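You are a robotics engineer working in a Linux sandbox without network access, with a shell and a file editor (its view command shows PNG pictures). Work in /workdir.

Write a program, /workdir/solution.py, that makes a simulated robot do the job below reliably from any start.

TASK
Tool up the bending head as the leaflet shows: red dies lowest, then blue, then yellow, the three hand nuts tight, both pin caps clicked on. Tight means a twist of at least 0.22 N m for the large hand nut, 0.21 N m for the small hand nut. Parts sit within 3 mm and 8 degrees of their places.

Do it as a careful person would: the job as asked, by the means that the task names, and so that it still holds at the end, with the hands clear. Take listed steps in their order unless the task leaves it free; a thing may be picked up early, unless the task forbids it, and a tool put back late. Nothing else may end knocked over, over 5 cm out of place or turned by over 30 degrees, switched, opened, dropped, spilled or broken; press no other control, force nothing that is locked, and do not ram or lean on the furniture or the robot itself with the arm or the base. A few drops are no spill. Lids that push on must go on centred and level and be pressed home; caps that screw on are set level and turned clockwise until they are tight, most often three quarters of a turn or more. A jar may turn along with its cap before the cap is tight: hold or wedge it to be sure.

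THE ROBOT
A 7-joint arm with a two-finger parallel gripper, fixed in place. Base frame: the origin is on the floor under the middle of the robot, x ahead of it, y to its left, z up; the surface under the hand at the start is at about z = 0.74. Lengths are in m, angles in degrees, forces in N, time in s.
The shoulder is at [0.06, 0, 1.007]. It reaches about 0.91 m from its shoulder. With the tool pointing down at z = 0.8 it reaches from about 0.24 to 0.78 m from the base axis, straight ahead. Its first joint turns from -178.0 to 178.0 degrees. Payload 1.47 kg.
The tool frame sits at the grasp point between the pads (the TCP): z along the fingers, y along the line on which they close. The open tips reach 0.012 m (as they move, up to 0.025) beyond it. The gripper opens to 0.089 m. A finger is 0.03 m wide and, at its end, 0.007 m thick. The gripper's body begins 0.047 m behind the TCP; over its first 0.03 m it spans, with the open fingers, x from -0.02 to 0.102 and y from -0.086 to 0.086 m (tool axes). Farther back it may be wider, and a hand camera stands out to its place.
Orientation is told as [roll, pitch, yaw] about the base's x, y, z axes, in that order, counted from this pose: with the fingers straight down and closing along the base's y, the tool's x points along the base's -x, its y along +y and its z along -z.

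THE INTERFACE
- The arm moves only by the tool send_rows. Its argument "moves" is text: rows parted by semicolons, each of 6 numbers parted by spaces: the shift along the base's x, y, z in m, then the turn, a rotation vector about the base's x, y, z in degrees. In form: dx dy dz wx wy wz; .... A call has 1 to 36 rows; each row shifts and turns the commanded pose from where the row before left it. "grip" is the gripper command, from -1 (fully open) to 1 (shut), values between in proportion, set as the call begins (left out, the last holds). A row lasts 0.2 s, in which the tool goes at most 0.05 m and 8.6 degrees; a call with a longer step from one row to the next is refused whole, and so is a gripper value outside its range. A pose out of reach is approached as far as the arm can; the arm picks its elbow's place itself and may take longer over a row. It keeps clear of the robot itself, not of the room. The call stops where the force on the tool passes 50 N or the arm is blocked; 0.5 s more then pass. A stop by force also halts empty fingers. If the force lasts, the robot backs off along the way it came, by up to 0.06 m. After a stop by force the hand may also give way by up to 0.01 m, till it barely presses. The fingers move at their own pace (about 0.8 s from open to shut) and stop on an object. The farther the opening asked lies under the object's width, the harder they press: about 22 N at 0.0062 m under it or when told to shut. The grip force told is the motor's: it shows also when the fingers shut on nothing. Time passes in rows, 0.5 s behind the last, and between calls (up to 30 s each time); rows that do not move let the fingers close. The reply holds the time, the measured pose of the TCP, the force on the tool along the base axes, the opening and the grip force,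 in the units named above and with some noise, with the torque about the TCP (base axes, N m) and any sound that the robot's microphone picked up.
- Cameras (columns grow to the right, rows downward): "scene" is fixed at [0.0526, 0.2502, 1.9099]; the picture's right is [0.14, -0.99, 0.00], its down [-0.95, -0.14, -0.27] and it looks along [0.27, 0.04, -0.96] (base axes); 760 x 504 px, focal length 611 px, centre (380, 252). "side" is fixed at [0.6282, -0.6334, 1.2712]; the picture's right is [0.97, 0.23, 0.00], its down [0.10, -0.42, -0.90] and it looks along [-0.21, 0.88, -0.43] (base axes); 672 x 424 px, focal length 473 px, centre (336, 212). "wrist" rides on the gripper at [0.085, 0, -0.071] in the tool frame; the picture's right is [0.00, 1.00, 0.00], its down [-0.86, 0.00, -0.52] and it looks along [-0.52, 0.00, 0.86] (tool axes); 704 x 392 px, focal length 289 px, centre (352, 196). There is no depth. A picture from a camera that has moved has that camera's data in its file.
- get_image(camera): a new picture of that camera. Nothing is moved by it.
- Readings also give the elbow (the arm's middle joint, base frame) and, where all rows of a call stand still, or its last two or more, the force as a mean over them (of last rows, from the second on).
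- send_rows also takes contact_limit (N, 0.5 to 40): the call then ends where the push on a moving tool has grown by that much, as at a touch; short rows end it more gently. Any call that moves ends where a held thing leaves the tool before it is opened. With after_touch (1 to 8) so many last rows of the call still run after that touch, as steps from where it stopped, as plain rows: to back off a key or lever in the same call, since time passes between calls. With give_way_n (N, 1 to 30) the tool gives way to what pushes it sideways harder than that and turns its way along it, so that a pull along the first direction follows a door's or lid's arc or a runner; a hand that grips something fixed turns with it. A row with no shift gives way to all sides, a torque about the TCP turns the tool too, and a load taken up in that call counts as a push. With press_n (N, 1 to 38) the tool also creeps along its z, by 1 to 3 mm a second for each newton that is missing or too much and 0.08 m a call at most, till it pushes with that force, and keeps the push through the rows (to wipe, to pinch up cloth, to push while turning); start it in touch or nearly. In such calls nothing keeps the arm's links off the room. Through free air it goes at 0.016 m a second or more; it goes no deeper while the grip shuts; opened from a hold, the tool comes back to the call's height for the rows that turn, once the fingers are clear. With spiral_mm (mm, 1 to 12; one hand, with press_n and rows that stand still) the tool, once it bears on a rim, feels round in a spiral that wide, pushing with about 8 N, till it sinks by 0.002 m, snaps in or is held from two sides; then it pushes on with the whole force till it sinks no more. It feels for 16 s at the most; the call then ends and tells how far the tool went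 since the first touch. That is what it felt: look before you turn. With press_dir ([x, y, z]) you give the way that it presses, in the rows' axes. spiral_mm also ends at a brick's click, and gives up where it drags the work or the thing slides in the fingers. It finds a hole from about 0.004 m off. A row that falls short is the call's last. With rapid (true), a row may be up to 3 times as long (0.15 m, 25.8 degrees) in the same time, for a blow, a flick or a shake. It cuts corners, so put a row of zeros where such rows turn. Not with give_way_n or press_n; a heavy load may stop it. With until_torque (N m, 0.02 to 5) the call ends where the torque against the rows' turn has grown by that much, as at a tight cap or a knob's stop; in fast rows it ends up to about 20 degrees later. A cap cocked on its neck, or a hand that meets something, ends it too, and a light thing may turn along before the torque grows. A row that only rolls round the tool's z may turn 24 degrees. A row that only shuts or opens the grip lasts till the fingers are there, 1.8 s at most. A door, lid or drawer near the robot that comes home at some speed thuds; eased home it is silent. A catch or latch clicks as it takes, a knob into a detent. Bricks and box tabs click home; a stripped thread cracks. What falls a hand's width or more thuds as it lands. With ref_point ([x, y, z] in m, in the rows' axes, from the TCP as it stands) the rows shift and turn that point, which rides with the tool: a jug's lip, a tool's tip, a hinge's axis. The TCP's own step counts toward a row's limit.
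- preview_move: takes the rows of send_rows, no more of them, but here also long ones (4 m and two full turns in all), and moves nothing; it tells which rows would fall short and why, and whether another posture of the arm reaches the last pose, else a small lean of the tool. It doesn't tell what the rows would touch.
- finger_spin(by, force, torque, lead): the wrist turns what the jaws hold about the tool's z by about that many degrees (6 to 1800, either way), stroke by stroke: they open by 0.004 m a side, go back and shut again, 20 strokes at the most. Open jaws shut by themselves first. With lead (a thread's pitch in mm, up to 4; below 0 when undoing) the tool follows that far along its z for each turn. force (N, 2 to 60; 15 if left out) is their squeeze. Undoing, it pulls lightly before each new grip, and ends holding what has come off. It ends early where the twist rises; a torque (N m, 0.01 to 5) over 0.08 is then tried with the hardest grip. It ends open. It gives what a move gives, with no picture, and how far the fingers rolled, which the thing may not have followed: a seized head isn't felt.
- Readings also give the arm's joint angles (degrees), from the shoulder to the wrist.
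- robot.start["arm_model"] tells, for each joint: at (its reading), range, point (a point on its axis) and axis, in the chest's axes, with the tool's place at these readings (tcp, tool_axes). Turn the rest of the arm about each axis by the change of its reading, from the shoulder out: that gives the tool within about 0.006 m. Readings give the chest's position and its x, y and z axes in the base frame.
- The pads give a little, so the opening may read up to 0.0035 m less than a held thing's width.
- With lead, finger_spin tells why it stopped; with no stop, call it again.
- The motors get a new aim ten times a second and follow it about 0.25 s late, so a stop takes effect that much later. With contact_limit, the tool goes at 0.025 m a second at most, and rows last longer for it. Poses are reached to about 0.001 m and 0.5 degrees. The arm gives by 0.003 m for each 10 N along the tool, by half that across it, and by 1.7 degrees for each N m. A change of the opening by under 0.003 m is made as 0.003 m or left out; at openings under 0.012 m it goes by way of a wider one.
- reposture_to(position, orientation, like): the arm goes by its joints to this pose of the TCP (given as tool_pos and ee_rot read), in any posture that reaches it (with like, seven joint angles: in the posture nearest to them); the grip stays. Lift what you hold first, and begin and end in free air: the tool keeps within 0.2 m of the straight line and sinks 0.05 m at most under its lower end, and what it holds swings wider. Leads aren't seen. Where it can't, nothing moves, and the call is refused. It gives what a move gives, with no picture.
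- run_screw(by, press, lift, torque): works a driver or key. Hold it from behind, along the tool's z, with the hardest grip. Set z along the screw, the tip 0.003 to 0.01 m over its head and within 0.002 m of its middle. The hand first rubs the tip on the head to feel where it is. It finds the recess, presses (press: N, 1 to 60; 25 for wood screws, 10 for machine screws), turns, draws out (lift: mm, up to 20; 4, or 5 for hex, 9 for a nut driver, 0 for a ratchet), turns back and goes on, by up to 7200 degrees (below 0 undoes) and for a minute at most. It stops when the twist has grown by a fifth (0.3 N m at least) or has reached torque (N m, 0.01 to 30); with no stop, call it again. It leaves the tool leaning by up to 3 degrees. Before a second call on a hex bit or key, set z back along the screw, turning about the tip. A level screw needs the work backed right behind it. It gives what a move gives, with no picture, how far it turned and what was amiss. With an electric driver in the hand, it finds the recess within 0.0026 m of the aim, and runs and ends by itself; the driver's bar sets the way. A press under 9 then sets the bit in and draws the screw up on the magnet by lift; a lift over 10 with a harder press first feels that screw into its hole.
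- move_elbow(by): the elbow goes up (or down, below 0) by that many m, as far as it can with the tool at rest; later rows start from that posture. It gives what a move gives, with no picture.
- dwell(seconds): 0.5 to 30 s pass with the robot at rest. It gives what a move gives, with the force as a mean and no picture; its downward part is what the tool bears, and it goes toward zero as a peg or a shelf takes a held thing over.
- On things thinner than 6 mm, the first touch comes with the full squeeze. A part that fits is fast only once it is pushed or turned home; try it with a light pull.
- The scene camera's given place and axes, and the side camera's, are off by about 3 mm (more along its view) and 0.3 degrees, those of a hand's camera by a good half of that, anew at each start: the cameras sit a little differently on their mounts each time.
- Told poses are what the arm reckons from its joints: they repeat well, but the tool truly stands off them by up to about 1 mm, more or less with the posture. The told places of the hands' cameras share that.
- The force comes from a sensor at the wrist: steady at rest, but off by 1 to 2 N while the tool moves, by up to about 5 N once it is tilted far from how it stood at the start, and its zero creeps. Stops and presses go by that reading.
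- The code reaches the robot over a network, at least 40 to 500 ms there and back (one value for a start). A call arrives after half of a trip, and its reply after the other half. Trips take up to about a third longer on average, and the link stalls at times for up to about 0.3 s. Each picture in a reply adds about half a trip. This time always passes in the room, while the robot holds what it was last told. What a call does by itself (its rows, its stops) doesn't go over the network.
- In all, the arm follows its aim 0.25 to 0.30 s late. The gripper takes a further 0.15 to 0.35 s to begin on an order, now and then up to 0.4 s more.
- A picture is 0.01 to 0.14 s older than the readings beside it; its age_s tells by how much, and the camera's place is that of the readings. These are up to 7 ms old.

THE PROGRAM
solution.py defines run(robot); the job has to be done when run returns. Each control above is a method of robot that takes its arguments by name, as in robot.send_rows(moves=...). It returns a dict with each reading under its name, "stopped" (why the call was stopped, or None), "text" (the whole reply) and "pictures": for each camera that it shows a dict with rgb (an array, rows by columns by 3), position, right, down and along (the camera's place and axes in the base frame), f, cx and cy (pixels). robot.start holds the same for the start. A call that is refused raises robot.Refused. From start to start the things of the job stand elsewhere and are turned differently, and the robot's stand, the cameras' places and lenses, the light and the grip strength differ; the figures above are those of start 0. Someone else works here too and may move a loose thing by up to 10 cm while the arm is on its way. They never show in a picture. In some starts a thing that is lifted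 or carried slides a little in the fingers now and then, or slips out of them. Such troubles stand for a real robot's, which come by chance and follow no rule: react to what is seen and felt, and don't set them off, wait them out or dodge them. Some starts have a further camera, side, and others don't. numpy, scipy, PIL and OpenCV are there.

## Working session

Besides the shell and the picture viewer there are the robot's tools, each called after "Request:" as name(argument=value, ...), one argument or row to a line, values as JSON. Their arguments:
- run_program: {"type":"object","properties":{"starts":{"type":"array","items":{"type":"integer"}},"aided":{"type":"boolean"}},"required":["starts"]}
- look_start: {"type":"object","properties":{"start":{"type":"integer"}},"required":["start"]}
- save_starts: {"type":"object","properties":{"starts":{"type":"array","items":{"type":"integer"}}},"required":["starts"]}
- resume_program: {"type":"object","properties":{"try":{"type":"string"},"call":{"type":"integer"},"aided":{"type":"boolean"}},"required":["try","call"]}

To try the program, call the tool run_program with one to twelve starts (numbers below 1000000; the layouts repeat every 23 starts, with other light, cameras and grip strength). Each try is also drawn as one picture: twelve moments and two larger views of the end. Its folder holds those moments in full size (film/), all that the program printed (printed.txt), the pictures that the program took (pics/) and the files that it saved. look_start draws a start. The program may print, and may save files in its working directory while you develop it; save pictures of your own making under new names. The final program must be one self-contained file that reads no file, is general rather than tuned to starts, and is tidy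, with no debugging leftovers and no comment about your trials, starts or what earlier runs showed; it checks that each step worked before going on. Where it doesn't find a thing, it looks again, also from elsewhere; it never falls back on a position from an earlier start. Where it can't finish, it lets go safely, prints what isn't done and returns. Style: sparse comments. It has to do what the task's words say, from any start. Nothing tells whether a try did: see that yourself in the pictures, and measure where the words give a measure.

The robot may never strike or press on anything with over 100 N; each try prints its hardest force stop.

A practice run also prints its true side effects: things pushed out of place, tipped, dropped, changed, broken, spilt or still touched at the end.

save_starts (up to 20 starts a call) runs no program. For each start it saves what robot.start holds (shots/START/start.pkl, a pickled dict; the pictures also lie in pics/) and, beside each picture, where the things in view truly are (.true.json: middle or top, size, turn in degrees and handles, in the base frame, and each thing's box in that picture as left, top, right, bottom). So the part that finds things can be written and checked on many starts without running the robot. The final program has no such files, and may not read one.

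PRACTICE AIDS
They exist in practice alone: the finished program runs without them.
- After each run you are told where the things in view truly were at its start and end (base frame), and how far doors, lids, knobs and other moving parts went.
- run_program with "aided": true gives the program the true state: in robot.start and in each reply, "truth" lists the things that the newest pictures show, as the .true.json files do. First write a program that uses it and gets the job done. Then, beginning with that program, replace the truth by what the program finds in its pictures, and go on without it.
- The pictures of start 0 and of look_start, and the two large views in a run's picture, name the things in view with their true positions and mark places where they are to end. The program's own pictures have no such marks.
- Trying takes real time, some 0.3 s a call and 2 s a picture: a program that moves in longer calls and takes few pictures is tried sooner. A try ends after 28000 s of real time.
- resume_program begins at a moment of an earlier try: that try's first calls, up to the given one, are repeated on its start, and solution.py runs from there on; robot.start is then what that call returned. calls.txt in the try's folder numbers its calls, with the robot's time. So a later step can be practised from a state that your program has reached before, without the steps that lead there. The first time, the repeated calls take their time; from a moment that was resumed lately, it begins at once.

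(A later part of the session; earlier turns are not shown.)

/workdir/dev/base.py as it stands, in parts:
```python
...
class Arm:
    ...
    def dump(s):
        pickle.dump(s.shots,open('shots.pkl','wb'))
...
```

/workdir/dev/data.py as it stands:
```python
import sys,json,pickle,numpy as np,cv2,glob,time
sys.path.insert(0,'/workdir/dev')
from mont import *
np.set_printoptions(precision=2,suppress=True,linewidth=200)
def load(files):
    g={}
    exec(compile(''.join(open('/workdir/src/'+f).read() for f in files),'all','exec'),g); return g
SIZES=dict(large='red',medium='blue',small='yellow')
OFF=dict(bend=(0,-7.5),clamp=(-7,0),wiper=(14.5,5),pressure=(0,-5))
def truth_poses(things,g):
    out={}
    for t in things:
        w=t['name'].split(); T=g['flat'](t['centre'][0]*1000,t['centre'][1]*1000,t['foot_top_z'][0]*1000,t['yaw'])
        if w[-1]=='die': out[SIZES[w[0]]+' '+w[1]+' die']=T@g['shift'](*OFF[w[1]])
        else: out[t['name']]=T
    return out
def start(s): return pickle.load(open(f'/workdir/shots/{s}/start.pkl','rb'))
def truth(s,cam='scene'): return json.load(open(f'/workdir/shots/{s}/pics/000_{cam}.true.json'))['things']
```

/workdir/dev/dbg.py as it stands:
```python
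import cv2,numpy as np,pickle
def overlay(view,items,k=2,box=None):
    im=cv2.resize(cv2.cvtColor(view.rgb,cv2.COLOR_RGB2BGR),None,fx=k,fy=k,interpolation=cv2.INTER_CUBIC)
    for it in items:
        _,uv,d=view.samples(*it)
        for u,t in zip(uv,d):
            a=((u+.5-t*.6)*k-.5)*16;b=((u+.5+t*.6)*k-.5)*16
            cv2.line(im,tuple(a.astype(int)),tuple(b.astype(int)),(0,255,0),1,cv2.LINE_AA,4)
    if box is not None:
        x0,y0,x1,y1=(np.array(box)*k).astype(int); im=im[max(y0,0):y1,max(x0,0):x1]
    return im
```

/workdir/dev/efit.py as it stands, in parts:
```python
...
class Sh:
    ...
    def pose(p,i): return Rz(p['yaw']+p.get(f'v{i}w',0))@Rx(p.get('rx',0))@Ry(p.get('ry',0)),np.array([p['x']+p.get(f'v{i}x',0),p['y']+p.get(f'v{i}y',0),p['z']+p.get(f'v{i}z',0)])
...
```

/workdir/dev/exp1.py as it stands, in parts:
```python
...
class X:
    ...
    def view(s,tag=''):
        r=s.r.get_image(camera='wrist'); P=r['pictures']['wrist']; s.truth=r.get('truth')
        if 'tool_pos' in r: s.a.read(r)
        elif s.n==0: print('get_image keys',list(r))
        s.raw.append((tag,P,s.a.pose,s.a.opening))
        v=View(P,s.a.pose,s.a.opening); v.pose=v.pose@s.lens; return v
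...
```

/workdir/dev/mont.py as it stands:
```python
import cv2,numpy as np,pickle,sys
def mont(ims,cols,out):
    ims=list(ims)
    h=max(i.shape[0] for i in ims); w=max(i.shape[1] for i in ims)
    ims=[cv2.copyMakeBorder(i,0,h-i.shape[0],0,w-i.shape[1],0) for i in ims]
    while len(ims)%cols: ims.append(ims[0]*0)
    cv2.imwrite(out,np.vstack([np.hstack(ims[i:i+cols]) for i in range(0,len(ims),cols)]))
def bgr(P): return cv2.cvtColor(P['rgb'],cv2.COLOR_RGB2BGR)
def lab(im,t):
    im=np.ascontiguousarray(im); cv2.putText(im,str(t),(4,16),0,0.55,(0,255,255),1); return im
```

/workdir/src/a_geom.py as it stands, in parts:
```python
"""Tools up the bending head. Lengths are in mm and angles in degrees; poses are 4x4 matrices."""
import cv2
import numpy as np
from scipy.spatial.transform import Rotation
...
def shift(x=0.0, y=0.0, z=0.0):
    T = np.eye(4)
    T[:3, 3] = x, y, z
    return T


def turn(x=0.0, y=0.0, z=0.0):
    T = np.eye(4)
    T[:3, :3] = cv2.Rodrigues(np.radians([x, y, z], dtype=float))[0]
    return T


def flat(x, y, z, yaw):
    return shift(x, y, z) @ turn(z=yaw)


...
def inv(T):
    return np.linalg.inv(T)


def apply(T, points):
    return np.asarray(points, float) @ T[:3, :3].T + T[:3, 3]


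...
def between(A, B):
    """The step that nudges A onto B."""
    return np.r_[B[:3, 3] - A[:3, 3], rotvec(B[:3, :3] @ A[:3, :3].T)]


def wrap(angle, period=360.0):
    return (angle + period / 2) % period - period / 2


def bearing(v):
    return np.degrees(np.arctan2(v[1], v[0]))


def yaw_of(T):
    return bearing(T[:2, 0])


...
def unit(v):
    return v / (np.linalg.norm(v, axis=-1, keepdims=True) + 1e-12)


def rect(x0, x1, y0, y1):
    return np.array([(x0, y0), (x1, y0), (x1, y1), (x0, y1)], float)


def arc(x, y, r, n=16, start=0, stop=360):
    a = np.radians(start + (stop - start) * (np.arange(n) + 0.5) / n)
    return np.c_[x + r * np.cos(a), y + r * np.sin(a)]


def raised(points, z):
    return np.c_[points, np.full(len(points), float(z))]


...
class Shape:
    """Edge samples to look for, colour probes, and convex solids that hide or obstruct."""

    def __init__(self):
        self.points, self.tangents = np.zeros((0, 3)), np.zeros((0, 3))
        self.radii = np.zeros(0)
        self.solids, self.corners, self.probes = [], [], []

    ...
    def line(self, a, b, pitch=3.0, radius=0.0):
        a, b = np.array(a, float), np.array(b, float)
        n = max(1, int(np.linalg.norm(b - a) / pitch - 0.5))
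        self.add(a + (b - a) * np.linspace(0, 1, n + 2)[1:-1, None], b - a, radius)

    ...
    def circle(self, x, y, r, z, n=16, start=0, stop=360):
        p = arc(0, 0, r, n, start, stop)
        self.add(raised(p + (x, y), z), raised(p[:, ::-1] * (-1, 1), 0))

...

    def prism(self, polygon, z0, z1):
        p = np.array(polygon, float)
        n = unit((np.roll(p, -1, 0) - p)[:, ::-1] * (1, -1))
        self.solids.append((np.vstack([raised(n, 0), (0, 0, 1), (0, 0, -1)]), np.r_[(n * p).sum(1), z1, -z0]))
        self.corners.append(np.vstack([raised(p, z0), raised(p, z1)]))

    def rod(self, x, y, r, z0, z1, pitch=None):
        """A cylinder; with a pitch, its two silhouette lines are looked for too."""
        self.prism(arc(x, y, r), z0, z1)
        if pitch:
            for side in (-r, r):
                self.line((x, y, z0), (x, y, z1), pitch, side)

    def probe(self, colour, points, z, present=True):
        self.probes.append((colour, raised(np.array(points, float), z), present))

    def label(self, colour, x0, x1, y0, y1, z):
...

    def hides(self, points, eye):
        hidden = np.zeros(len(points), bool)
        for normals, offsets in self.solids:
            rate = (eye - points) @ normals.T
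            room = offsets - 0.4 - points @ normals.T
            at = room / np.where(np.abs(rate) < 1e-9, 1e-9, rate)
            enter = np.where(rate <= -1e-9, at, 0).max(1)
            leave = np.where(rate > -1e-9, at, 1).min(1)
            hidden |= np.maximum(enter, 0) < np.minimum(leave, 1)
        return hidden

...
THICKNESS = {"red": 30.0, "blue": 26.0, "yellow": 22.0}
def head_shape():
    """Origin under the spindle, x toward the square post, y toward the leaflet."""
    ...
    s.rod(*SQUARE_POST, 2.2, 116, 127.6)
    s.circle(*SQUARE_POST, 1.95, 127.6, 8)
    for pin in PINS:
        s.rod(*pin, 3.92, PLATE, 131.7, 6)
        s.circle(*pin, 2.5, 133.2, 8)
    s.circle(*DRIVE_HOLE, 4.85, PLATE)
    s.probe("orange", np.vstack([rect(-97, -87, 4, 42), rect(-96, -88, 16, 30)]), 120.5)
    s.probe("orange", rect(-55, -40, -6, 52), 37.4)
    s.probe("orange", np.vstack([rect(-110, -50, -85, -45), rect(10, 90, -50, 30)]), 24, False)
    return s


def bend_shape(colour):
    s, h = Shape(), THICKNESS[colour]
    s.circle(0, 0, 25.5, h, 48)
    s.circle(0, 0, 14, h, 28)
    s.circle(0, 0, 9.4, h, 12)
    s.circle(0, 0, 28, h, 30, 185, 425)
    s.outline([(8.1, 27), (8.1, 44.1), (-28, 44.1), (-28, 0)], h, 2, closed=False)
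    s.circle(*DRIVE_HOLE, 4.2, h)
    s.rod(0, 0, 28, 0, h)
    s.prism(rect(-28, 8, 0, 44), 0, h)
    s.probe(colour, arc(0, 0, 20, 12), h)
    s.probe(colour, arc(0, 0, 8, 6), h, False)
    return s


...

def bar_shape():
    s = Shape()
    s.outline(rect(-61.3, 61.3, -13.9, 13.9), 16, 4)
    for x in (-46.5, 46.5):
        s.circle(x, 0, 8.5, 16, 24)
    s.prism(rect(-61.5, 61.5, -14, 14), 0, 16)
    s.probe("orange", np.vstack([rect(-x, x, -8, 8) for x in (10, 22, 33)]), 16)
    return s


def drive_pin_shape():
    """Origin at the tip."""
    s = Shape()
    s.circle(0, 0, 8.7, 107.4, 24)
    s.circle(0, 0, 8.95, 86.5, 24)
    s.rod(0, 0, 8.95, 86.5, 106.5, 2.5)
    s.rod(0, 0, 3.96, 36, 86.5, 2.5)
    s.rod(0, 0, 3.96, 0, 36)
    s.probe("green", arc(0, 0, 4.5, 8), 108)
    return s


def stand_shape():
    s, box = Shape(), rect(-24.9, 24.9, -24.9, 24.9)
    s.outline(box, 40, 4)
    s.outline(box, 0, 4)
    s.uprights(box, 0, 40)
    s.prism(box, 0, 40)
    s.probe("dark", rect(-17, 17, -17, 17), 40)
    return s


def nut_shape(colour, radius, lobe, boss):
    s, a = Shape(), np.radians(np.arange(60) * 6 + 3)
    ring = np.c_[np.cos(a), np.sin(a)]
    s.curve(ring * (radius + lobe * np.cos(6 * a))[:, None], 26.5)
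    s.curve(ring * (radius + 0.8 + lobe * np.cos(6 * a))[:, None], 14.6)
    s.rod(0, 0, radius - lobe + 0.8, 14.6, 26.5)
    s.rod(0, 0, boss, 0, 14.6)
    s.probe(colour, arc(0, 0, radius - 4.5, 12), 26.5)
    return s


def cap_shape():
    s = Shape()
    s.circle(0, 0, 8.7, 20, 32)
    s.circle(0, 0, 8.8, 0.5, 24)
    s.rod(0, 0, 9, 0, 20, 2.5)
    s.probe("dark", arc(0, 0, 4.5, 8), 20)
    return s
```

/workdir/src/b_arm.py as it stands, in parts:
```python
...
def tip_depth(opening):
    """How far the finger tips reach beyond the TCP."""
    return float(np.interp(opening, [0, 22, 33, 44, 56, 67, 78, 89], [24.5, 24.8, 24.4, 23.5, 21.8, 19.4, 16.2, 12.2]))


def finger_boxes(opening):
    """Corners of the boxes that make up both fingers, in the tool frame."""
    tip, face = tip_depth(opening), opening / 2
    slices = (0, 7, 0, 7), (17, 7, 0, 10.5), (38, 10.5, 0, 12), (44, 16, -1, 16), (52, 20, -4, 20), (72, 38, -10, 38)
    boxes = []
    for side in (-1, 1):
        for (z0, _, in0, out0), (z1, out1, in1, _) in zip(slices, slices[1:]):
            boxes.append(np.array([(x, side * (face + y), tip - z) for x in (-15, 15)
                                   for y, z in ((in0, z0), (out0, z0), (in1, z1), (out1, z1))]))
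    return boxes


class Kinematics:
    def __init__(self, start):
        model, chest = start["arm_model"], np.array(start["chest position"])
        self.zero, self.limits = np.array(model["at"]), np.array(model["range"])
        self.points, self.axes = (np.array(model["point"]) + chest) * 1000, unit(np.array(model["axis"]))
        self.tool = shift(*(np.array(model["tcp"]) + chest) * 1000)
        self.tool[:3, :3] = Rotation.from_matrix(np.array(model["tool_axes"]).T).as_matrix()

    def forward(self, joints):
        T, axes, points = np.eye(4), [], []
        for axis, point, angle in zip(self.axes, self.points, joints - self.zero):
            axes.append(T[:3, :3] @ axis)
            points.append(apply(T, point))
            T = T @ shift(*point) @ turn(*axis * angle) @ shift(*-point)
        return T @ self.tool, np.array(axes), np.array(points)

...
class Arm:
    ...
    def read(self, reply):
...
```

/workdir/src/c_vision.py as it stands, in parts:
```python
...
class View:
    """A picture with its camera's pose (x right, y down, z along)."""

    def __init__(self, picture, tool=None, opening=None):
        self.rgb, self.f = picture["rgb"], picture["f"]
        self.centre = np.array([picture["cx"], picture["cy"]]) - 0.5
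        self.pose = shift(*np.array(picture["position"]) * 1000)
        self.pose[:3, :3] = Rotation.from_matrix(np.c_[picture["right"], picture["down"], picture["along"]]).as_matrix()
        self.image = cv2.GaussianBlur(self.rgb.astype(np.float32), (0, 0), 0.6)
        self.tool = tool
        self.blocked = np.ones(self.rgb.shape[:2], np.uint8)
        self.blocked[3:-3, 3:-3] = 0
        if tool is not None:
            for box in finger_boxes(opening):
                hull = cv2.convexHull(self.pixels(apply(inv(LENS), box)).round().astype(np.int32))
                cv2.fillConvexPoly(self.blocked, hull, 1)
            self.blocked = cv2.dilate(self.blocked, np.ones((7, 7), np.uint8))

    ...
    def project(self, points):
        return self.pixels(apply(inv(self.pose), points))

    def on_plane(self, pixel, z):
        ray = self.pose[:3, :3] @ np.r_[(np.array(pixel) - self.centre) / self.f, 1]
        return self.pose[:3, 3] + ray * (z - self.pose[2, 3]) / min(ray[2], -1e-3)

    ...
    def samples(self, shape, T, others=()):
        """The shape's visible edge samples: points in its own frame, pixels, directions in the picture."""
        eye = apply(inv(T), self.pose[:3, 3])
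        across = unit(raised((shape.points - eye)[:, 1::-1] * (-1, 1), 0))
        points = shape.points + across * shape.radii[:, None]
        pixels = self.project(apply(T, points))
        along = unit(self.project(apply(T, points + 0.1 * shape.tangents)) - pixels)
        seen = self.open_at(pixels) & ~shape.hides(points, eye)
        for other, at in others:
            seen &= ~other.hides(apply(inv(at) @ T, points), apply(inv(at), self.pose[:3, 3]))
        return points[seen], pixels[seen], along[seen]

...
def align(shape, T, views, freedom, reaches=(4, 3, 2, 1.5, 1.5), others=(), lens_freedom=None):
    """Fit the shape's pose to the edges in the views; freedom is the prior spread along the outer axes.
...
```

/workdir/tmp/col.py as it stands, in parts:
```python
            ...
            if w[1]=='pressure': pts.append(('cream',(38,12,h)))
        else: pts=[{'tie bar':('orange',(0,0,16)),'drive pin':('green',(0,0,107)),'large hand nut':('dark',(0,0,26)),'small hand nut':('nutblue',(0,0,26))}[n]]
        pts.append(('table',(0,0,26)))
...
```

```bash
cd /workdir && grep -n "zero\|3x\|yaw\|down\|up40\|dwell\|^go" runs/005_start0/printed.txt | cut -c1-120; cat > tmp/h.py <<'EOF'
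import sys; sys.path.insert(0,'/workdir/dev')
from data import *
g=load(['a_geom.py','b_arm.py','c_vision.py']); globals().update(g)
S=pickle.load(open('runs/005_start0/shots.pkl','rb'))
ims=[]
for P in S:
    if P['cam']=='side' and P['tag'] in('hand',):
        v=View(P); T=shift(*np.array(P['tool_pos'])*1000); T[:3,:3]=Rotation.from_euler('xyz',P['ee_rot'],degrees=True).as_matrix()@np.diag([-1.,1,-1])
        for ax in (0,1):
            n=T[:3,1-ax]; c=abs(n@unit(T[:3,3]-v.pose[:3,3]))
            if c<0.7: continue
            a,z=np.meshgrid(np.arange(-120,120,.4),np.arange(-170,40,.4)); p=np.zeros(a.shape+(3,)); p[...,ax]=a; p[...,2]=z
            uv=v.project(apply(T,p)).astype(np.float32); im=cv2.remap((255*(bgr(P)/255)**.6).astype(np.uint8),uv,None,cv2.INTER_CUBIC)
            for k in range(-100,101,20): cv2.line(im,(int((k+120)/.4),0),(int((k+120)/.4),600),(0,255,0) if k else (0,0,255),1)
            for k in range(-160,41,20): cv2.line(im,(0,int((k+170)/.4)),(600,int((k+170)/.4)),(0,255,0) if k else (0,0,255),1)
            ims.append(lab(im,'%s %.2f'%('xy'[ax],c)))
mont(ims,3,'tmp/a.png')
EOF
python3 tmp/h.py
```

```text
2:zero [ 549.8 -169.9  900.1] [0.1, 0.1, 135.0] [-0.2, 0.0, 0.1] 0.0887 0.0 None 4.9
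3:zero [ 549.8 -169.9  900.1] [0.1, 0.1, 135.0] [-0.2, -0.4, -0.1] 0.0887 0.0 None 5.7
4:zero [ 549.8 -169.9  900.1] [0.1, 0.1, 135.0] [0.1, -0.3, -0.3] 0.0887 0.2 None 6.6
5:+.3x [ 549.8 -169.9  900.1] [0.1, 0.1, 135.0] [-0.4, -0.1, -0.1] 0.0887 0.0 None 7.4
6:+.3x [ 550.6 -169.7  900.3] [0.1, 0.1, 135.0] [-0.4, -0.1, 0.1] 0.0887 0.0 None 8.2
7:+.3x [ 550.5 -169.8  900.2] [0.1, 0.1, 135.0] [-0.2, -0.1, 0.1] 0.0887 0.1 None 9.1
8:+.3x [ 550.5 -169.8  900.2] [0.1, 0.1, 135.0] [0.1, -0.2, 0.2] 0.0887 0.1 None 9.9
9:+.2yaw [ 550.5 -169.8  900.2] [0.1, 0.1, 135.0] [0.1, -0.1, 0.0] 0.0887 0.1 None 10.8
10:+.2yaw [ 550.5 -169.8  900.3] [0.1, 0.1, 135.5] [-0.2, 0.1, -0.2] 0.0887 0.0 None 11.6
11:+.2yaw [ 550.5 -169.8  900.3] [0.1, 0.1, 135.5] [-0.4, -0.1, 0.1] 0.0887 0.0 None 12.4
12:down10 [ 551.  -169.8  889.6] [0.2, 0.1, 135.5] [-0.1, -0.2, 0.2] 0.0887 0.0 None 13.3
13:down10 [ 551.8 -170.2  880.5] [0.1, 0.1, 135.5] [0.4, -0.3, -0.1] 0.0887 0.1 None 14.1
14:down10 [ 551.1 -170.1  869.8] [0.1, 0.1, 135.5] [-0.1, 0.0, 0.0] 0.0887 0.2 None 15.0
15:down10 [ 551.7 -170.1  860. ] [0.2, 0.1, 135.5] [0.1, 0.0, -0.2] 0.0887 0.1 None 15.8
16:up40 [ 551.5 -170.   900.4] [0.1, 0.2, 135.5] [-0.1, -0.2, -0.3] 0.0887 0.0 None 17.2
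17:down40 z [ 551.  -170.3  859.9] [0.2, 0.1, 135.5] [0.2, 0.1, -0.1] 0.0887 0.0 None 19.4
18:up40 [ 551.2 -169.8  900.2] [0.1, 0.2, 135.5] [-0.3, -0.2, -0.4] 0.0887 0.0 None 20.8
19:down40 z [ 550.8 -169.6  859.4] [0.2, 0.1, 135.5] [-0.2, -0.3, 0.0] 0.0887 0.1 None 22.9
20:dwell [ 550.9 -169.6  859.6] [0.1, 0.1, 135.5] [-0.2, 0.1, -0.2] 0.0887 0.0 None 25.5
21:go [ 550.1 -171.   860.8] [-0.2, -0.3, 135.0] [-0.1, 0.1, 0.0] 0.0887 0.1 None 26.3
22:go [ 550.1 -169.6  859.8] [0.1, 0.1, 135.0] [-0.1, -0.2, 0.1] 0.0887 0.1 None 27.2
23:go [ 550.  -169.4  859.6] [0.1, 0.1, 135.0] [-0.1, 0.1, 0.0] 0.0887 0.1 None 28.0Traceback (most recent call last):
  File "/workdir/tmp/h.py", line 17, in <module>
    mont(ims,3,'tmp/a.png')
    ~~~~^^^^^^^^^^^^^^^^^^^
  File "/workdir/dev/mont.py", line 4, in mont
    h=max(i.shape[0] for i in ims); w=max(i.shape[1] for i in ims)
ValueError: max() iterable argument is empty
```

View /workdir/tmp/a.png

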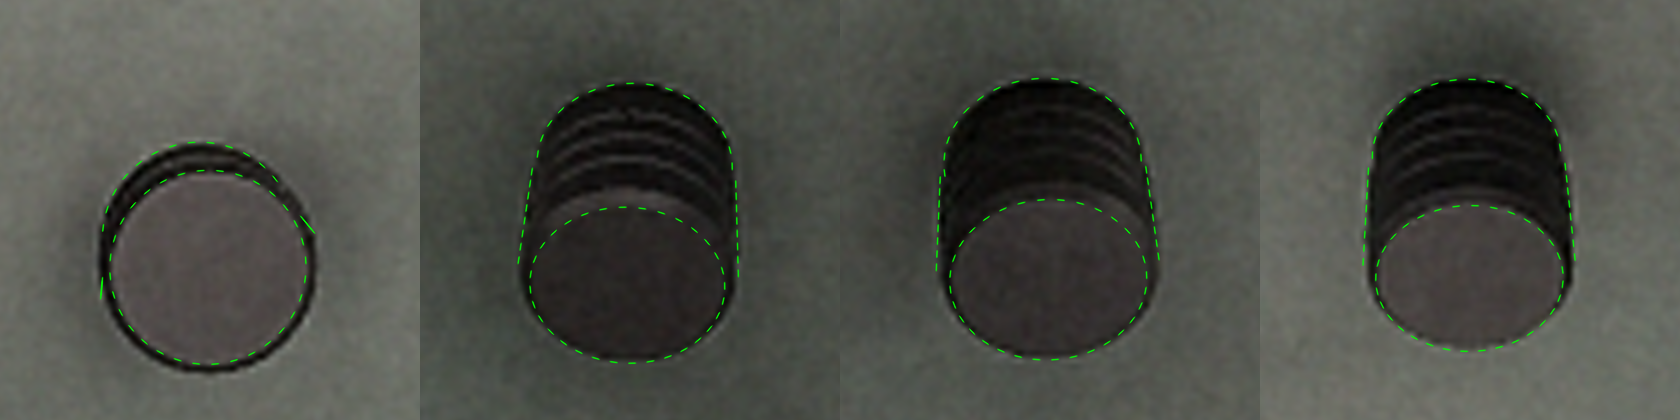

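```bash
cd /workdir && python3 - <<'EOF'
import pickle
S=pickle.load(open('runs/005_start0/shots.pkl','rb'))
print([(P['cam'],P['tag'],P['tool_pos'],P['ee_rot']) for P in S if P['cam']=='side'])
EOF
sed -i 's/if c<0.7: continue/if c<0.55: continue/; s/in(.hand.,)/in("hand","grip")/' tmp/h.py; python3 tmp/h.py
```

```text
[('side', 'grip', [0.55, -0.1703, 0.78], [0.1, 0.1, 135.0]), ('side', 'grip', [0.5496, -0.17, 0.7802], [-0.1, 0.0, 135.0]), ('side', 'grip', [0.5493, -0.1702, 0.7801], [0.2, 0.0, 135.0]), ('side', 'hand', [0.5493, -0.1701, 0.9005], [0.1, 0.1, 134.9]), ('side', 'hand', [0.5493, -0.1701, 0.9005], [0.1, 0.1, 134.9]), ('side', 'hand', [0.5493, -0.1701, 0.9005], [0.1, 0.1, 134.9]), ('side', 'palm', [0.4228, 0.3533, 0.8381], [0.0, 0.2, -135.0])]
```

View /workdir/tmp/a.png

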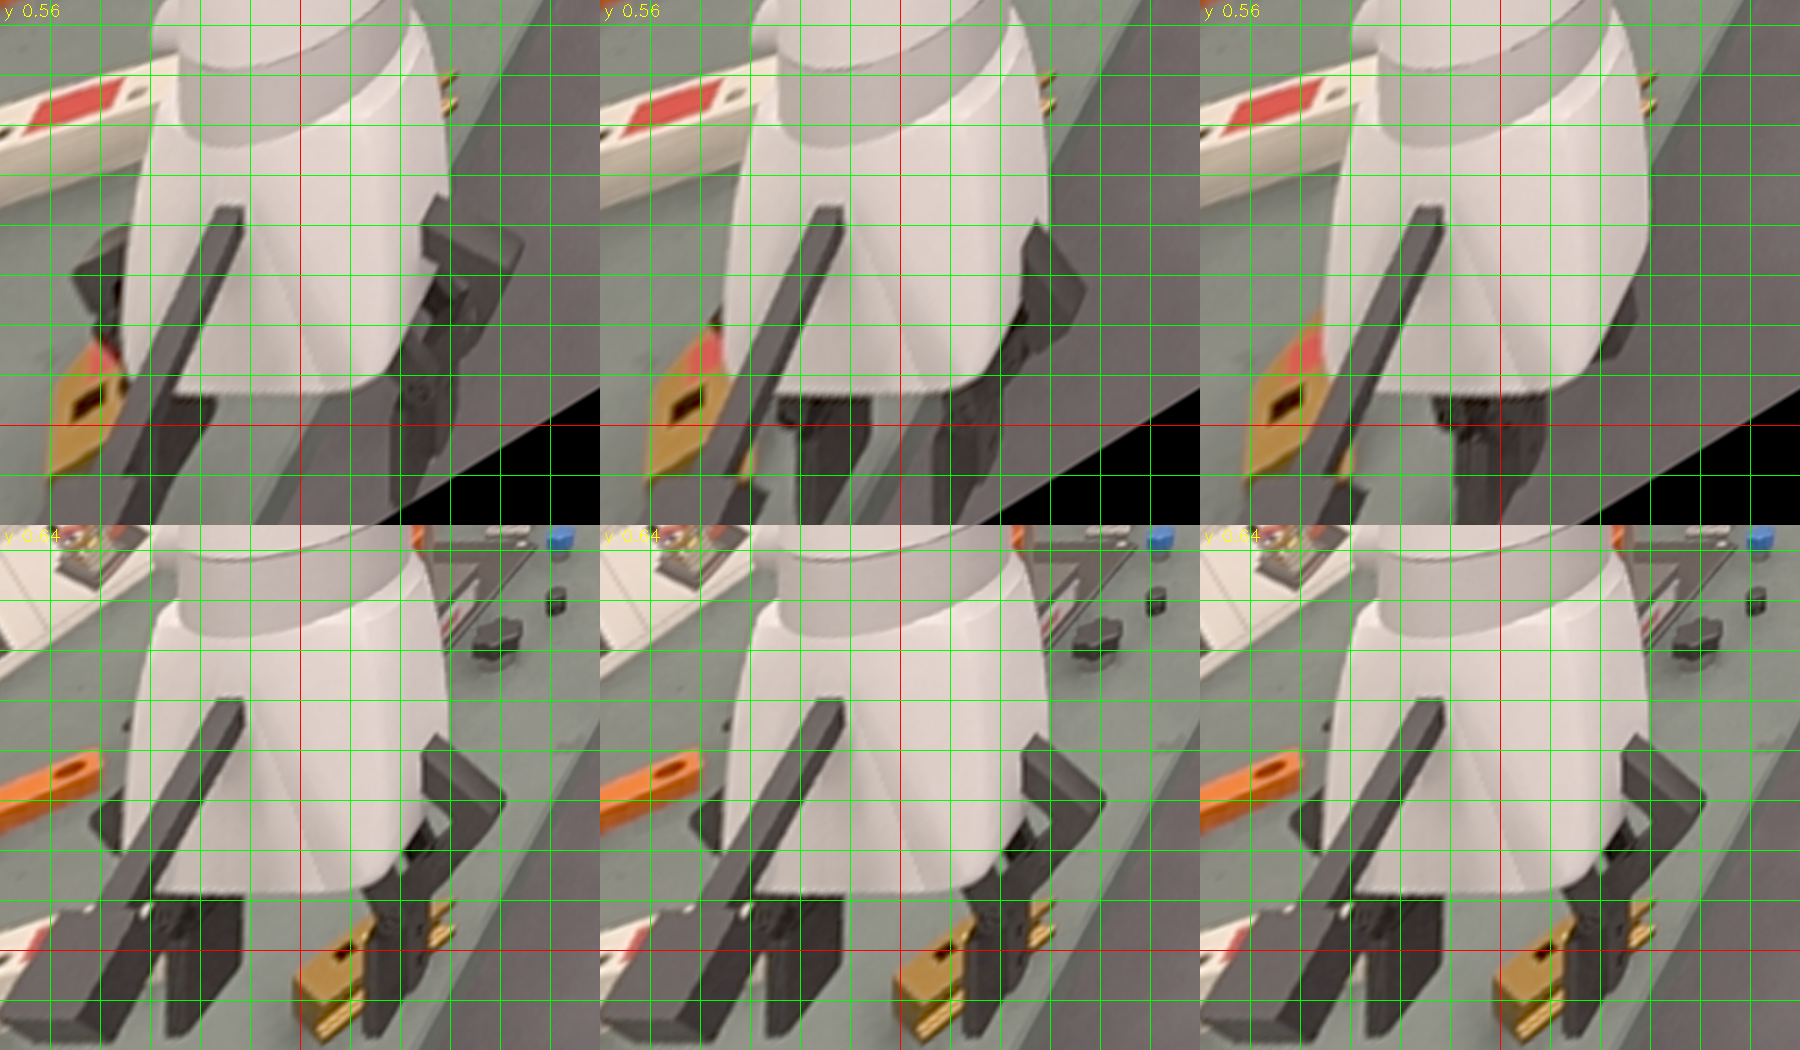

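```bash
cd /workdir && cat > tmp/leaf.py <<'EOF'
import sys; sys.path.insert(0,'/workdir/dev')
from data import *
g=load(['a_geom.py','b_arm.py','c_vision.py']); globals().update(g)
from scipy.optimize import least_squares
k=760/660
for s,(ox,oy),c in [(3,(0,438),[(330,541),(463,617),(523,526),(367,438)]),(5,(1320,438),[(1560,583),(1713,555),(1711,451),(1534,482)]),(1,(660,0),[(1026,142),(1108,228),(1177,165),(1072,68)]),(21,(0,1314),[(285,1417),(419,1485),(462,1391),(307,1319)])]:
    v=View(start(s)['pictures']['scene']); px=(np.array(c)-(ox,oy)+.5)*k-.5
    a,b=v.on_plane(px[0],740),v.on_plane(px[1],740)
    def f(x):
        T=flat(x[0],x[1],740,x[2])@turn(x=-x[5]); return (v.project(apply(T,[(-x[3]/2,0,0),(x[3]/2,0,0),(x[3]/2,0,x[4]),(-x[3]/2,0,x[4])]))-px).ravel()
    r=least_squares(f,[*(a+b)[:2]/2,bearing(b-a),400,280,30]); print(s,r.x,r.cost)
EOF
python3 tmp/leaf.py
```

```text
3 [752.51 110.4  -88.78 408.42 303.48  30.44] 2.9060924418728553
5 [ 819.54 -153.31  -84.12  420.72  303.99   28.72] 0.049721160812633294
1 [642.81 554.84 -40.65 419.72 304.72  28.91] 0.253330626484501
21 [625.99 506.17 -49.1  416.29 300.93  28.91] 0.8098827154600636
```

```bash
cd /workdir && python3 - <<'EOF'
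import re
p='src/a_geom.py'; s=open(p).read()
s=s[:s.index('def cap_shape')]+'''def cap_shape():
    s = Shape(360)
    s.circle(0, 0, 8, 18.3, 24)
    s.circle(0, 0, 9.1, 16.6, 24)
    s.circle(0, 0, 8.95, 0.3, 24)
    s.rod(0, 0, 9.2, 0, 17, 2)
    s.probe("dark", arc(0, 0, 4, 8), 18)
    s.probe("table", arc(0, 0, 25, 12), 9, 0.4)
    return s


def leaflet_shape():
    """Origin in the middle of the lower edge; the sheet leans back toward y."""
    s, lean = Shape(), turn(x=-29)
    sheet = apply(lean, [(-210, 0, 0), (210, 0, 0), (210, 0, 303), (-210, 0, 303)])
    for a, b in zip(sheet, np.roll(sheet, -1, 0)):
        s.line(a, b, 14)
    s.prism(rect(-212, 212, 0, 200), 0, 267, [lean[:3, 1] * -1])
    s.probes.append(("paper", apply(lean, [(x, 0, z) for z in (7, 60, 120) for x in (-203, 203)]
                                    + [(x, 0, 7) for x in range(-160, 161, 40)]), 0.9))
    s.probe("paper", [(x, -8) for x in range(-200, 201, 40)] + [(-222, 8), (222, 8)], 0, -0.8)
    return s
'''
s=s.replace('''    def __init__(self):
        self.points''','''    def __init__(self, folds=1):
        self.folds = folds
        self.points''')
s=s.replace('''    def prism(self, polygon, z0, z1):
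        p = np.array(polygon, float)
        n = unit((np.roll(p, -1, 0) - p)[:, ::-1] * (1, -1))
        self.solids.append((np.vstack([raised(n, 0), (0, 0, 1), (0, 0, -1)]), np.r_[(n * p).sum(1), z1, -z0]))
''','''    def prism(self, polygon, z0, z1, cuts=()):
        p = np.array(polygon, float)
        n = unit((np.roll(p, -1, 0) - p)[:, ::-1] * (1, -1))
        self.solids.append((np.vstack([raised(n, 0), (0, 0, 1), (0, 0, -1), *cuts]),
                            np.r_[(n * p).sum(1), z1, -z0, np.zeros(len(cuts))]))
''')
s=s.replace('''    def probe(self, colour, points, z, present=True):
        self.probes.append((colour, raised(np.array(points, float), z), present))
''','''    def probe(self, colour, points, z, share=0.9):
        """This share of the points should show the colour; a share below 0 should not show it."""
        self.probes.append((colour, raised(np.array(points, float), z), share))
''')
s=s.replace(', 24, False)',', 24, -0.9)').replace(', h, False)',', h, -0.8)')
s=s.replace('''def bar_shape():
    s = Shape()''','''def bar_shape():
    s = Shape(2)''').replace('''    """Origin at the tip."""
    s = Shape()''','''    """Origin at the tip."""
    s = Shape(360)''').replace("s, box = Shape(), rect(-24.9","s, box = Shape(4), rect(-24.9").replace("s, a = Shape(), np.radians","s, a = Shape(6), np.radians")
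s=s.replace('''    s.probe("dark", rect(-17, 17, -17, 17), 40)
''','''    s.probe("dark", rect(-15, 15, -15, 15), 40, 0.7)
    s.probe("table", arc(0, 0, 55, 12), 20, 0.4)
''')
s=s.replace('''    s.probe(colour, arc(0, 0, radius - 4.5, 12), 26.5)
''','''    s.probe(colour, arc(0, 0, radius - 5.5, 12), 26.5)
    s.probe("table", arc(0, 0, radius + 16, 12), 18, 0.4)
''')
s=s.replace('''for x in (10, 22, 33)]), 16)
''','''for x in (10, 22, 33)]), 16)
    s.probe("table", np.vstack([rect(-x, x, -27, 27) for x in (10, 30, 50)]), 8, 0.3)
''')
open(p,'w').write(s)

p='src/b_arm.py'; s=open(p).read()
a=s.index('def finger_boxes'); b=s.index('class Kinematics')
s=s[:a]+'''def finger_boxes(opening):
    """Corners of the boxes that make up both fingers and their links, in the tool frame."""
    tip, face, knuckle = tip_depth(opening), opening / 2, 57 + 0.36 * opening
    slices = [(tip, face, face + 7), (tip - 17, face, face + 8.5), (tip - 38, face, face + 12),
              (tip - 43, face - 1, face + 22), (-41 - 0.28 * opening, face - 8, knuckle)]
    return [np.array([(x, side * y, z) for x in (-15, 15) for z, *span in pair for y in span])
            for side in (-1, 1) for pair in zip(slices, slices[1:])]


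def skin(corners, pitch):
    """Points on the faces of a box."""
    c = np.array(corners, float).reshape(2, 2, 2, 3)
    steps = [np.linspace(0, 1, int(np.linalg.norm(np.diff(c, axis=k), axis=3).max() / pitch) + 2) for k in range(3)]
    grid = np.stack(np.meshgrid(*steps), -1).reshape(-1, 3)
    grid = grid[(grid % 1 == 0).any(1)]
    return np.einsum("ni,nj,nk,ijkd->nd", *(np.c_[1 - g, g] for g in grid.T), c)


@functools.cache
def hand_points(opening):
    body = (((-21, 21), (-56, 56), (-47, -75)), ((-42, 42), (-58, 58), (-75, -130)),
            ((-50, 50), (-50, 50), (-130, -200)), ((21, 104), (-23, 23), (-57, -105)))
    return np.vstack([skin(box, 6) for box in finger_boxes(opening)]
                     + [skin(list(itertools.product(*box)), 9 if box[2][0] > -70 else 20) for box in body])


'''+s[b:]
open(p,'w').write(s)
p='src/a_geom.py'; s=open(p).read()
s=s.replace('import cv2\n','import functools\nimport itertools\n\nimport cv2\n'); open(p,'w').write(s)
EOF
cat > src/d_search.py <<'EOF'


# ---------------------------------------------------------------- finding things

def ramp(value, low, high):
    return np.clip((value - low) / (high - low), 0, 1)


class Thing:
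    def __init__(self, kind, pose, score=1.0):
        self.kind, self.shape, self.pose, self.score = kind, SHAPES[kind], pose, score

    @property
    def middle(self):
        return apply(self.pose, self.shape.middle)

    def distance(self, points):
        return self.shape.distance(apply(inv(self.pose), points))

    def hides(self, points, eye):
        back = inv(self.pose)
        return self.shape.hides(apply(back, points), apply(back, eye))


class Plan:
    """A picture redrawn as if seen straight from above, with maps of its colours and edge directions."""

    PITCH = 1.5
    HUES = {"red": (0, 9, 0.3), "orange": (18, 7, 0.4), "brass": (46, 18, 0.2), "yellow": (54, 11, 0.25),
            "green": (133, 17, 0.3), "blue": (221, 14, 0.25)}

    def __init__(self, view, centre, reach):
        self.view, self.eye, self.z = view, view.pose[:3, 3], centre[2]
        self.corner = np.array(centre[:2]) - reach
        steps = np.arange(0, 2 * reach, self.PITCH)
        grid = np.stack(np.broadcast_arrays(self.corner[0] + steps, self.corner[1] + steps[:, None], self.z), -1)
        pixels = view.project(grid).astype(np.float32)
        blur = 0.4 * self.PITCH * view.f / (self.eye[2] - self.z)
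        image = cv2.remap(cv2.GaussianBlur(view.rgb.astype(np.float32), (0, 0), max(blur, 0.3)), pixels, None,
                          cv2.INTER_LINEAR)
        self.open = cv2.remap(view.blocked, pixels, None, cv2.INTER_NEAREST, borderValue=1) == 0
        self.open[[0, -1]] = self.open[:, [0, -1]] = False
        self.colours = self.classify(image)
        slope = cv2.Sobel(image, -1, 1, 0, scale=1 / 8) + 1j * cv2.Sobel(image, -1, 0, 1, scale=1 / 8)
        field = (slope ** 2).sum(2) / ((np.abs(slope) ** 2).sum(2) + 60)
        self.field = cv2.GaussianBlur(field.real, (0, 0), 0.9) + 1j * cv2.GaussianBlur(field.imag, (0, 0), 0.9)

    def classify(self, image):
        hue, saturation, value = cv2.split(cv2.cvtColor(image, cv2.COLOR_RGB2HSV))
        maps = {name: ramp(np.abs(wrap(hue - middle)), span + 5, span) * ramp(saturation, least - 0.05, least + 0.08)
                * ramp(value, 40, 70) for name, (middle, span, least) in self.HUES.items()}
        grey = self.open & (saturation < 0.3) & (value > 50) & (value < 190)
        if not grey.any():
            grey = ~grey
        tint = cv2.GaussianBlur((image @ np.float32([-0.5, 1, -0.5])) / (value + 10), (0, 0), 1.2)
        table = (grey & (tint > np.percentile(tint[grey], 85) - 0.045)).astype(np.float32)
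        level = ((cv2.blur(value * table, (55, 55)) + 0.02 * np.median(value[table > 0]))
                 / (cv2.blur(table, (55, 55)) + 0.02))
        maps["table"] = table * ramp(value / level, 0.6, 0.75)
        maps["dark"] = ramp(value / level, 0.95, 0.85) * ramp(saturation, 0.45, 0.35) * (1 - 0.5 * maps["table"])
        maps["paper"] = ramp(value / level, 1.15, 1.3) * ramp(saturation, 0.35, 0.25)
        return maps

    def cells(self, origins, points):
        scale = (self.eye[2] - self.z) / np.maximum(self.eye[2] - points[:, 2], 1)
        at = (origins[:, None] + points[:, :2] - self.eye[:2]) * scale[:, None] + self.eye[:2] - self.corner
        u, v = np.clip(at / self.PITCH + 0.5, 0, len(self.open) - 1).astype(int).transpose(2, 0, 1)
        return v, u

    def colour_match(self, shape, origins, T):
        match = np.ones(len(origins))
        for colour, points, share in shape.probes:
            cells = self.cells(origins, apply(T, points))
            seen, shown = self.open[cells], self.colours[colour][cells]
            found = ((shown if share > 0 else 1 - shown) * seen).sum(1) / np.maximum(seen.sum(1), len(points) / 2)
            match *= np.minimum(found / abs(share), 1)
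        return match

    def edge_match(self, shape, origins, T):
        top = shape.top_samples
        cells = self.cells(origins, apply(T, shape.points[top]))
        along = shape.tangents[top] @ T[:2, :3].T @ (1, 1j)
        seen = self.open[cells]
        return -((self.field[cells] * along.conj() ** 2).real * seen).sum(1) / np.maximum(seen.sum(1), 0.7 * len(top))

    def guesses(self, shape, z, count):
        """The likeliest upright poses of the shape on a surface at height z."""
        colour, (key, *_), _ = shape.probes[0]
        stride = 4 if shape.radius > 150 else 2 if shape.radius > 25 else 1
        v, u = np.nonzero((self.colours[colour] * self.open)[::stride, ::stride] > 0.45)
        spots = self.corner + np.c_[u, v] * stride * self.PITCH
        spots = self.eye[:2] + (spots - self.eye[:2]) * (self.eye[2] - z - key[2]) / (self.eye[2] - self.z)
        found = [np.zeros((0, 4))]
        for yaw in np.arange(0, 360 / shape.folds, np.clip(300 / shape.radius, 2, 8)):
            T = flat(0, 0, z, yaw)
            origins = spots - apply(T, key)[:2]
            match = self.colour_match(shape, origins, T)
            origins, match = origins[match > 0.55], match[match > 0.55]
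            found.append(np.c_[origins, np.full(len(match), yaw), match * self.edge_match(shape, origins, T)])
        found, poses = np.vstack(found), []
        while len(found) and len(poses) < count:
            x, y, yaw, score = found[found[:, 3].argmax()]
            if score < 0.08:
                break
            poses.append(flat(x, y, z, yaw))
            found = found[(np.hypot(found[:, 0] - x, found[:, 1] - y) > max(12, 0.5 * shape.radius))
                          | (np.abs(wrap(found[:, 2] - yaw, 360 / shape.folds)) > 40)]
        return poses

    def find(self, kind, z, count=2, screens=()):
        """Sightings of this kind of thing, the best first."""
        shape, things = SHAPES[kind], []
        for T in self.guesses(shape, z, count):
            marks = apply(T, shape.probes[0][1])
            if any(screen.hides(marks, self.eye).mean() > 0.5 for screen in screens):
                continue
            wide = np.clip(3.5 * self.view.f / np.linalg.norm(T[:3, 3] - self.eye), 2, 8)
            T, share, _ = align(shape, T, [self.view], (4, 4, 0, 0, 0, 5 * (shape.folds < 360)),
                                (wide, (wide + 2) / 2, 2, 1.5), screens)
            place, turned = T[None, :2, 3], flat(0, 0, z, yaw_of(T))
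            edges = ramp(self.edge_match(shape, place, turned)[0], 0, 0.45)
            things.append(Thing(kind, T, share * edges * self.colour_match(shape, place, turned)[0]))
        return sorted(things, key=lambda thing: -thing.score)
EOF
python3 - <<'EOF'
p='/workdir/src/a_geom.py'; s=open(p).read()
s=s.replace('''    def hides(self, points, eye):''','''    @functools.cached_property
    def middle(self):
        corners = np.vstack(self.corners)
        return (corners.min(0) + corners.max(0)) / 2

    @functools.cached_property
    def radius(self):
        return np.linalg.norm((np.vstack(self.corners) - self.middle)[:, :2], axis=1).max()

    @functools.cached_property
    def top_samples(self):
        """Some of the edge samples that show from above."""
        shown = np.flatnonzero((np.abs(self.tangents[:, 2]) < 0.95) & (self.points[:, 2] > 0.05 * self.middle[2] - 7 * (self.radius > 150))
                               & ~self.hides(self.points, np.array([0, 0, 1e4])))
        return shown[::len(shown) // 90 + 1]

    def hides(self, points, eye):''')
s+='''

DIES = {"bend": bend_shape, "clamp": clamp_shape, "wiper": wiper_shape, "pressure": pressure_shape}
SHAPES = {f"{colour} {die} die": make(colour) for die, make in DIES.items() for colour in THICKNESS}
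SHAPES.update({"drive pin": drive_pin_shape(), "pin cap": cap_shape(), "tie bar": bar_shape(),
               "small hand nut": nut_shape("blue", 11.96, 1.34, 8.9),
               "large hand nut": nut_shape("dark", 17.32, 1.91, 13.2),
               "stand": stand_shape(), "head": head_shape(), "leaflet": leaflet_shape()})
'''
open(p,'w').write(s)
p='/workdir/src/c_vision.py'; s=open(p).read()
s=s.replace('''        for other, at in others:
            seen &= ~other.hides(apply(inv(at) @ T, points), apply(inv(at), self.pose[:3, 3]))
''','''        for screen in screens:
            seen &= ~screen.hides(apply(T, points), self.pose[:3, 3])
''').replace('others','screens')
s=s.replace("def __init__(self, picture, tool=None, opening=None):","def __init__(self, picture, opening=None):").replace("        self.tool = tool\n","").replace("if tool is not None:","if opening is not None:")
open(p,'w').write(s)
EOF
cat > dev/det.py <<'EOF'
import sys; sys.path.insert(0,'/workdir/dev')
from data import *
from dbg import overlay
g=load(['a_geom.py','b_arm.py','c_vision.py','d_search.py']); globals().update(g)
ims=[]; out={}
for s in map(int,sys.argv[1:]):
    st=start(s); TP=truth_poses(truth(s),g); t0=time.time()
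    v=View(st['pictures']['scene']); c=v.on_plane(v.centre,765); P=Plan(v,c,750); t1=time.time()
    H=P.find('head',740,3); t2=time.time(); L=P.find('leaflet',740,2); t3=time.time()
    print(s,'head',[(round(h.score,2),h.pose[:2,3].round().tolist(),round(yaw_of(h.pose))) for h in H],'leaf',[(round(h.score,2),(inv(H[0].pose)@h.pose)[:2,3].round().tolist(),round(yaw_of(inv(H[0].pose)@h.pose))) for h in L if H])
    scr=[x[0] for x in (H,L) if x and x[0].score>.2]; things=[]; line=''
    for k in SHAPES:
        if k in('head','leaflet'): continue
        F=P.find(k,745 if k=='drive pin' else 740,6 if k in('pin cap','large hand nut') else 3,scr); things+=F
        if k in TP:
            ok=[f.score for f in F if np.linalg.norm(between(f.pose,TP[k])[:2])<12 and abs(wrap(yaw_of(f.pose)-yaw_of(TP[k]),360/f.shape.folds))<12]
            bad=[f.score for f in F if f.score not in ok]
            line+=' %s %.2f/%.2f'%(''.join(w[0] for w in k.split()),max(ok,default=0),max(bad,default=0))
        else: line+=' %s %s'%(k,np.round([f.score for f in F],2))
    print('   ',line,'t %.1f %.1f %.1f %.1f'%(t1-t0,t2-t1,t3-t2,time.time()-t3))
    im=overlay(v,[(t.shape,t.pose) for t in scr+things if t.score>.3],1.3)
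    for t in things:
        if t.score>.15: cv2.putText(im,'%s %.2f'%(''.join(w[0] for w in t.kind.split()),t.score),tuple((v.project(t.middle)*1.3+(12,0)).astype(int).tolist()),0,.4,(0,255,255),1)
    ims.append(lab(im,s)); out[s]=[(t.kind,t.pose,t.score) for t in scr+things]
mont(ims[:6],2,'/workdir/tmp/a.png'); pickle.dump(out,open('/workdir/tmp/det.pkl','wb'))
EOF
python3 dev/det.py 0 1 2 4 11 17
```

```text
0 head [(np.float64(0.9), [429.0, 347.0], -45), (np.float64(0.08), [476.0, 457.0], 46), (np.float64(0.03), [354.0, 345.0], -98)] leaf [(np.float64(0.67), [-29.0, 245.0], -4), (np.float64(0.26), [251.0, 426.0], 71)]
     rbd 0.96/0.75 bbd 0.97/0.77 ybd 0.82/0.64 rcd 1.00/0.59 bcd 1.00/0.83 ycd 1.00/0.80 rwd 0.00/0.00 bwd 1.00/0.16 ywd 0.91/0.33 rpd 1.00/0.82 bpd 1.00/0.81 ypd 1.00/0.82 dp 0.88/0.00 pin cap [0.92 0.91 0.8  0.34 0.28 0.25] tb 1.00/0.41 shn 0.79/0.38 lhn 0.91/0.91 stand [0.92 0.43 0.3 ] t 0.4 0.2 2.2 6.2
1 head [(np.float64(0.88), [418.0, 421.0], -45), (np.float64(0.06), [453.0, 507.0], 31), (np.float64(0.04), [374.0, 579.0], 109)] leaf [(np.float64(0.67), [64.0, 253.0], 5), (np.float64(0.31), [-228.0, 398.0], -64)]
     rbd 0.90/0.85 bbd 0.88/0.71 ybd 0.83/0.68 rcd 1.00/0.59 bcd 0.95/0.69 ycd 0.80/0.50 rwd 0.56/0.00 bwd 0.57/0.00 ywd 0.93/0.43 rpd 1.00/0.83 bpd 1.00/0.83 ypd 0.97/0.69 dp 0.93/0.18 pin cap [0.95 0.87 0.55 0.54 0.47 0.43] tb 1.00/0.33 shn 0.73/0.52 lhn 0.93/0.92 stand [0.94 0.37 0.25] t 0.4 0.2 2.8 15.1
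2 head [(np.float64(0.86), [496.0, 431.0], -45), (np.float64(0.05), [432.0, 571.0], 129), (np.float64(0.03), [535.0, 521.0], 41)] leaf [(np.float64(0.69), [7.0, 204.0], 4), (np.float64(0.11), [-8.0, -570.0], -108)]
     rbd 0.93/0.72 bbd 1.00/0.81 ybd 0.87/0.61 rcd 1.00/0.81 bcd 1.00/0.52 ycd 0.96/0.70 rwd 0.56/0.00 bwd 0.99/0.00 ywd 0.89/0.28 rpd 1.00/0.81 bpd 0.95/0.78 ypd 1.00/0.78 dp 0.89/0.00 pin cap [0.88 0.87 0.87 0.86 0.7  0.  ] tb 1.00/0.30 shn 0.82/0.44 lhn 0.88/0.92 stand [0.6  0.5  0.24] t 0.3 0.2 1.4 5.0
4 head [(np.float64(0.86), [596.0, -195.0], -90), (np.float64(0.03), [680.0, -162.0], -19), (np.float64(0.03), [643.0, -52.0], 76)] leaf [(np.float64(0.73), [-23.0, 243.0], -2), (np.float64(0.42), [230.0, 433.0], 78)]
     rbd 0.94/0.77 bbd 0.99/0.78 ybd 0.81/0.58 rcd 1.00/0.81 bcd 1.00/0.52 ycd 0.87/0.72 rwd 0.94/0.06 bwd 1.00/0.17 ywd 0.93/0.44 rpd 1.00/0.79 bpd 1.00/0.79 ypd 1.00/0.79 dp 0.90/0.00 pin cap [0.95 0.94 0.59 0.39 0.31 0.3 ] tb 1.00/0.44 shn 0.71/0.50 lhn 0.95/0.83 stand [0.9  0.4  0.33] t 0.3 0.3 1.8 6.4
11 head [(np.float64(0.9), [501.0, 193.0], -90), (np.float64(0.06), [526.0, 326.0], 114), (np.float64(0.05), [462.0, 309.0], 169)] leaf [(np.float64(0.56), [-95.0, 248.0], -6), (np.float64(0.24), [-322.0, 289.0], -68)]
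     rbd 0.97/0.80 bbd 0.96/0.77 ybd 0.89/0.60 rcd 1.00/0.83 bcd 1.00/0.80 ycd 1.00/0.77 rwd 0.71/0.08 bwd 1.00/0.10 ywd 0.92/0.36 rpd 1.00/0.79 bpd 1.00/0.78 ypd 1.00/0.79 dp 0.89/0.00 pin cap [0.85 0.83 0.25 0.  ] tb 1.00/0.25 shn 0.90/0.43 lhn 0.90/0.95 stand [0.59 0.34 0.22] t 0.6 0.5 2.1 3.3
17 head [(np.float64(0.8), [459.0, 314.0], -45), (np.float64(0.05), [384.0, 447.0], 139), (np.float64(0.05), [354.0, 359.0], -139)] leaf [(np.float64(0.8), [-18.0, 237.0], 8), (np.float64(0.16), [100.0, 254.0], 8)]
     rbd 0.96/0.74 bbd 0.88/0.71 ybd 0.84/0.59 rcd 1.00/0.80 bcd 1.00/0.60 ycd 0.92/0.79 rwd 0.86/0.12 bwd 0.98/0.15 ywd 0.89/0.26 rpd 0.72/0.57 bpd 1.00/0.81 ypd 1.00/0.80 dp 0.91/0.00 pin cap [0.96 0.94 0.9  0.87 0.34 0.  ] tb 1.00/0.35 shn 0.87/0.44 lhn 0.93/0.88 stand [0.75 0.54 0.33] t 0.3 0.2 1.9 5.5
```

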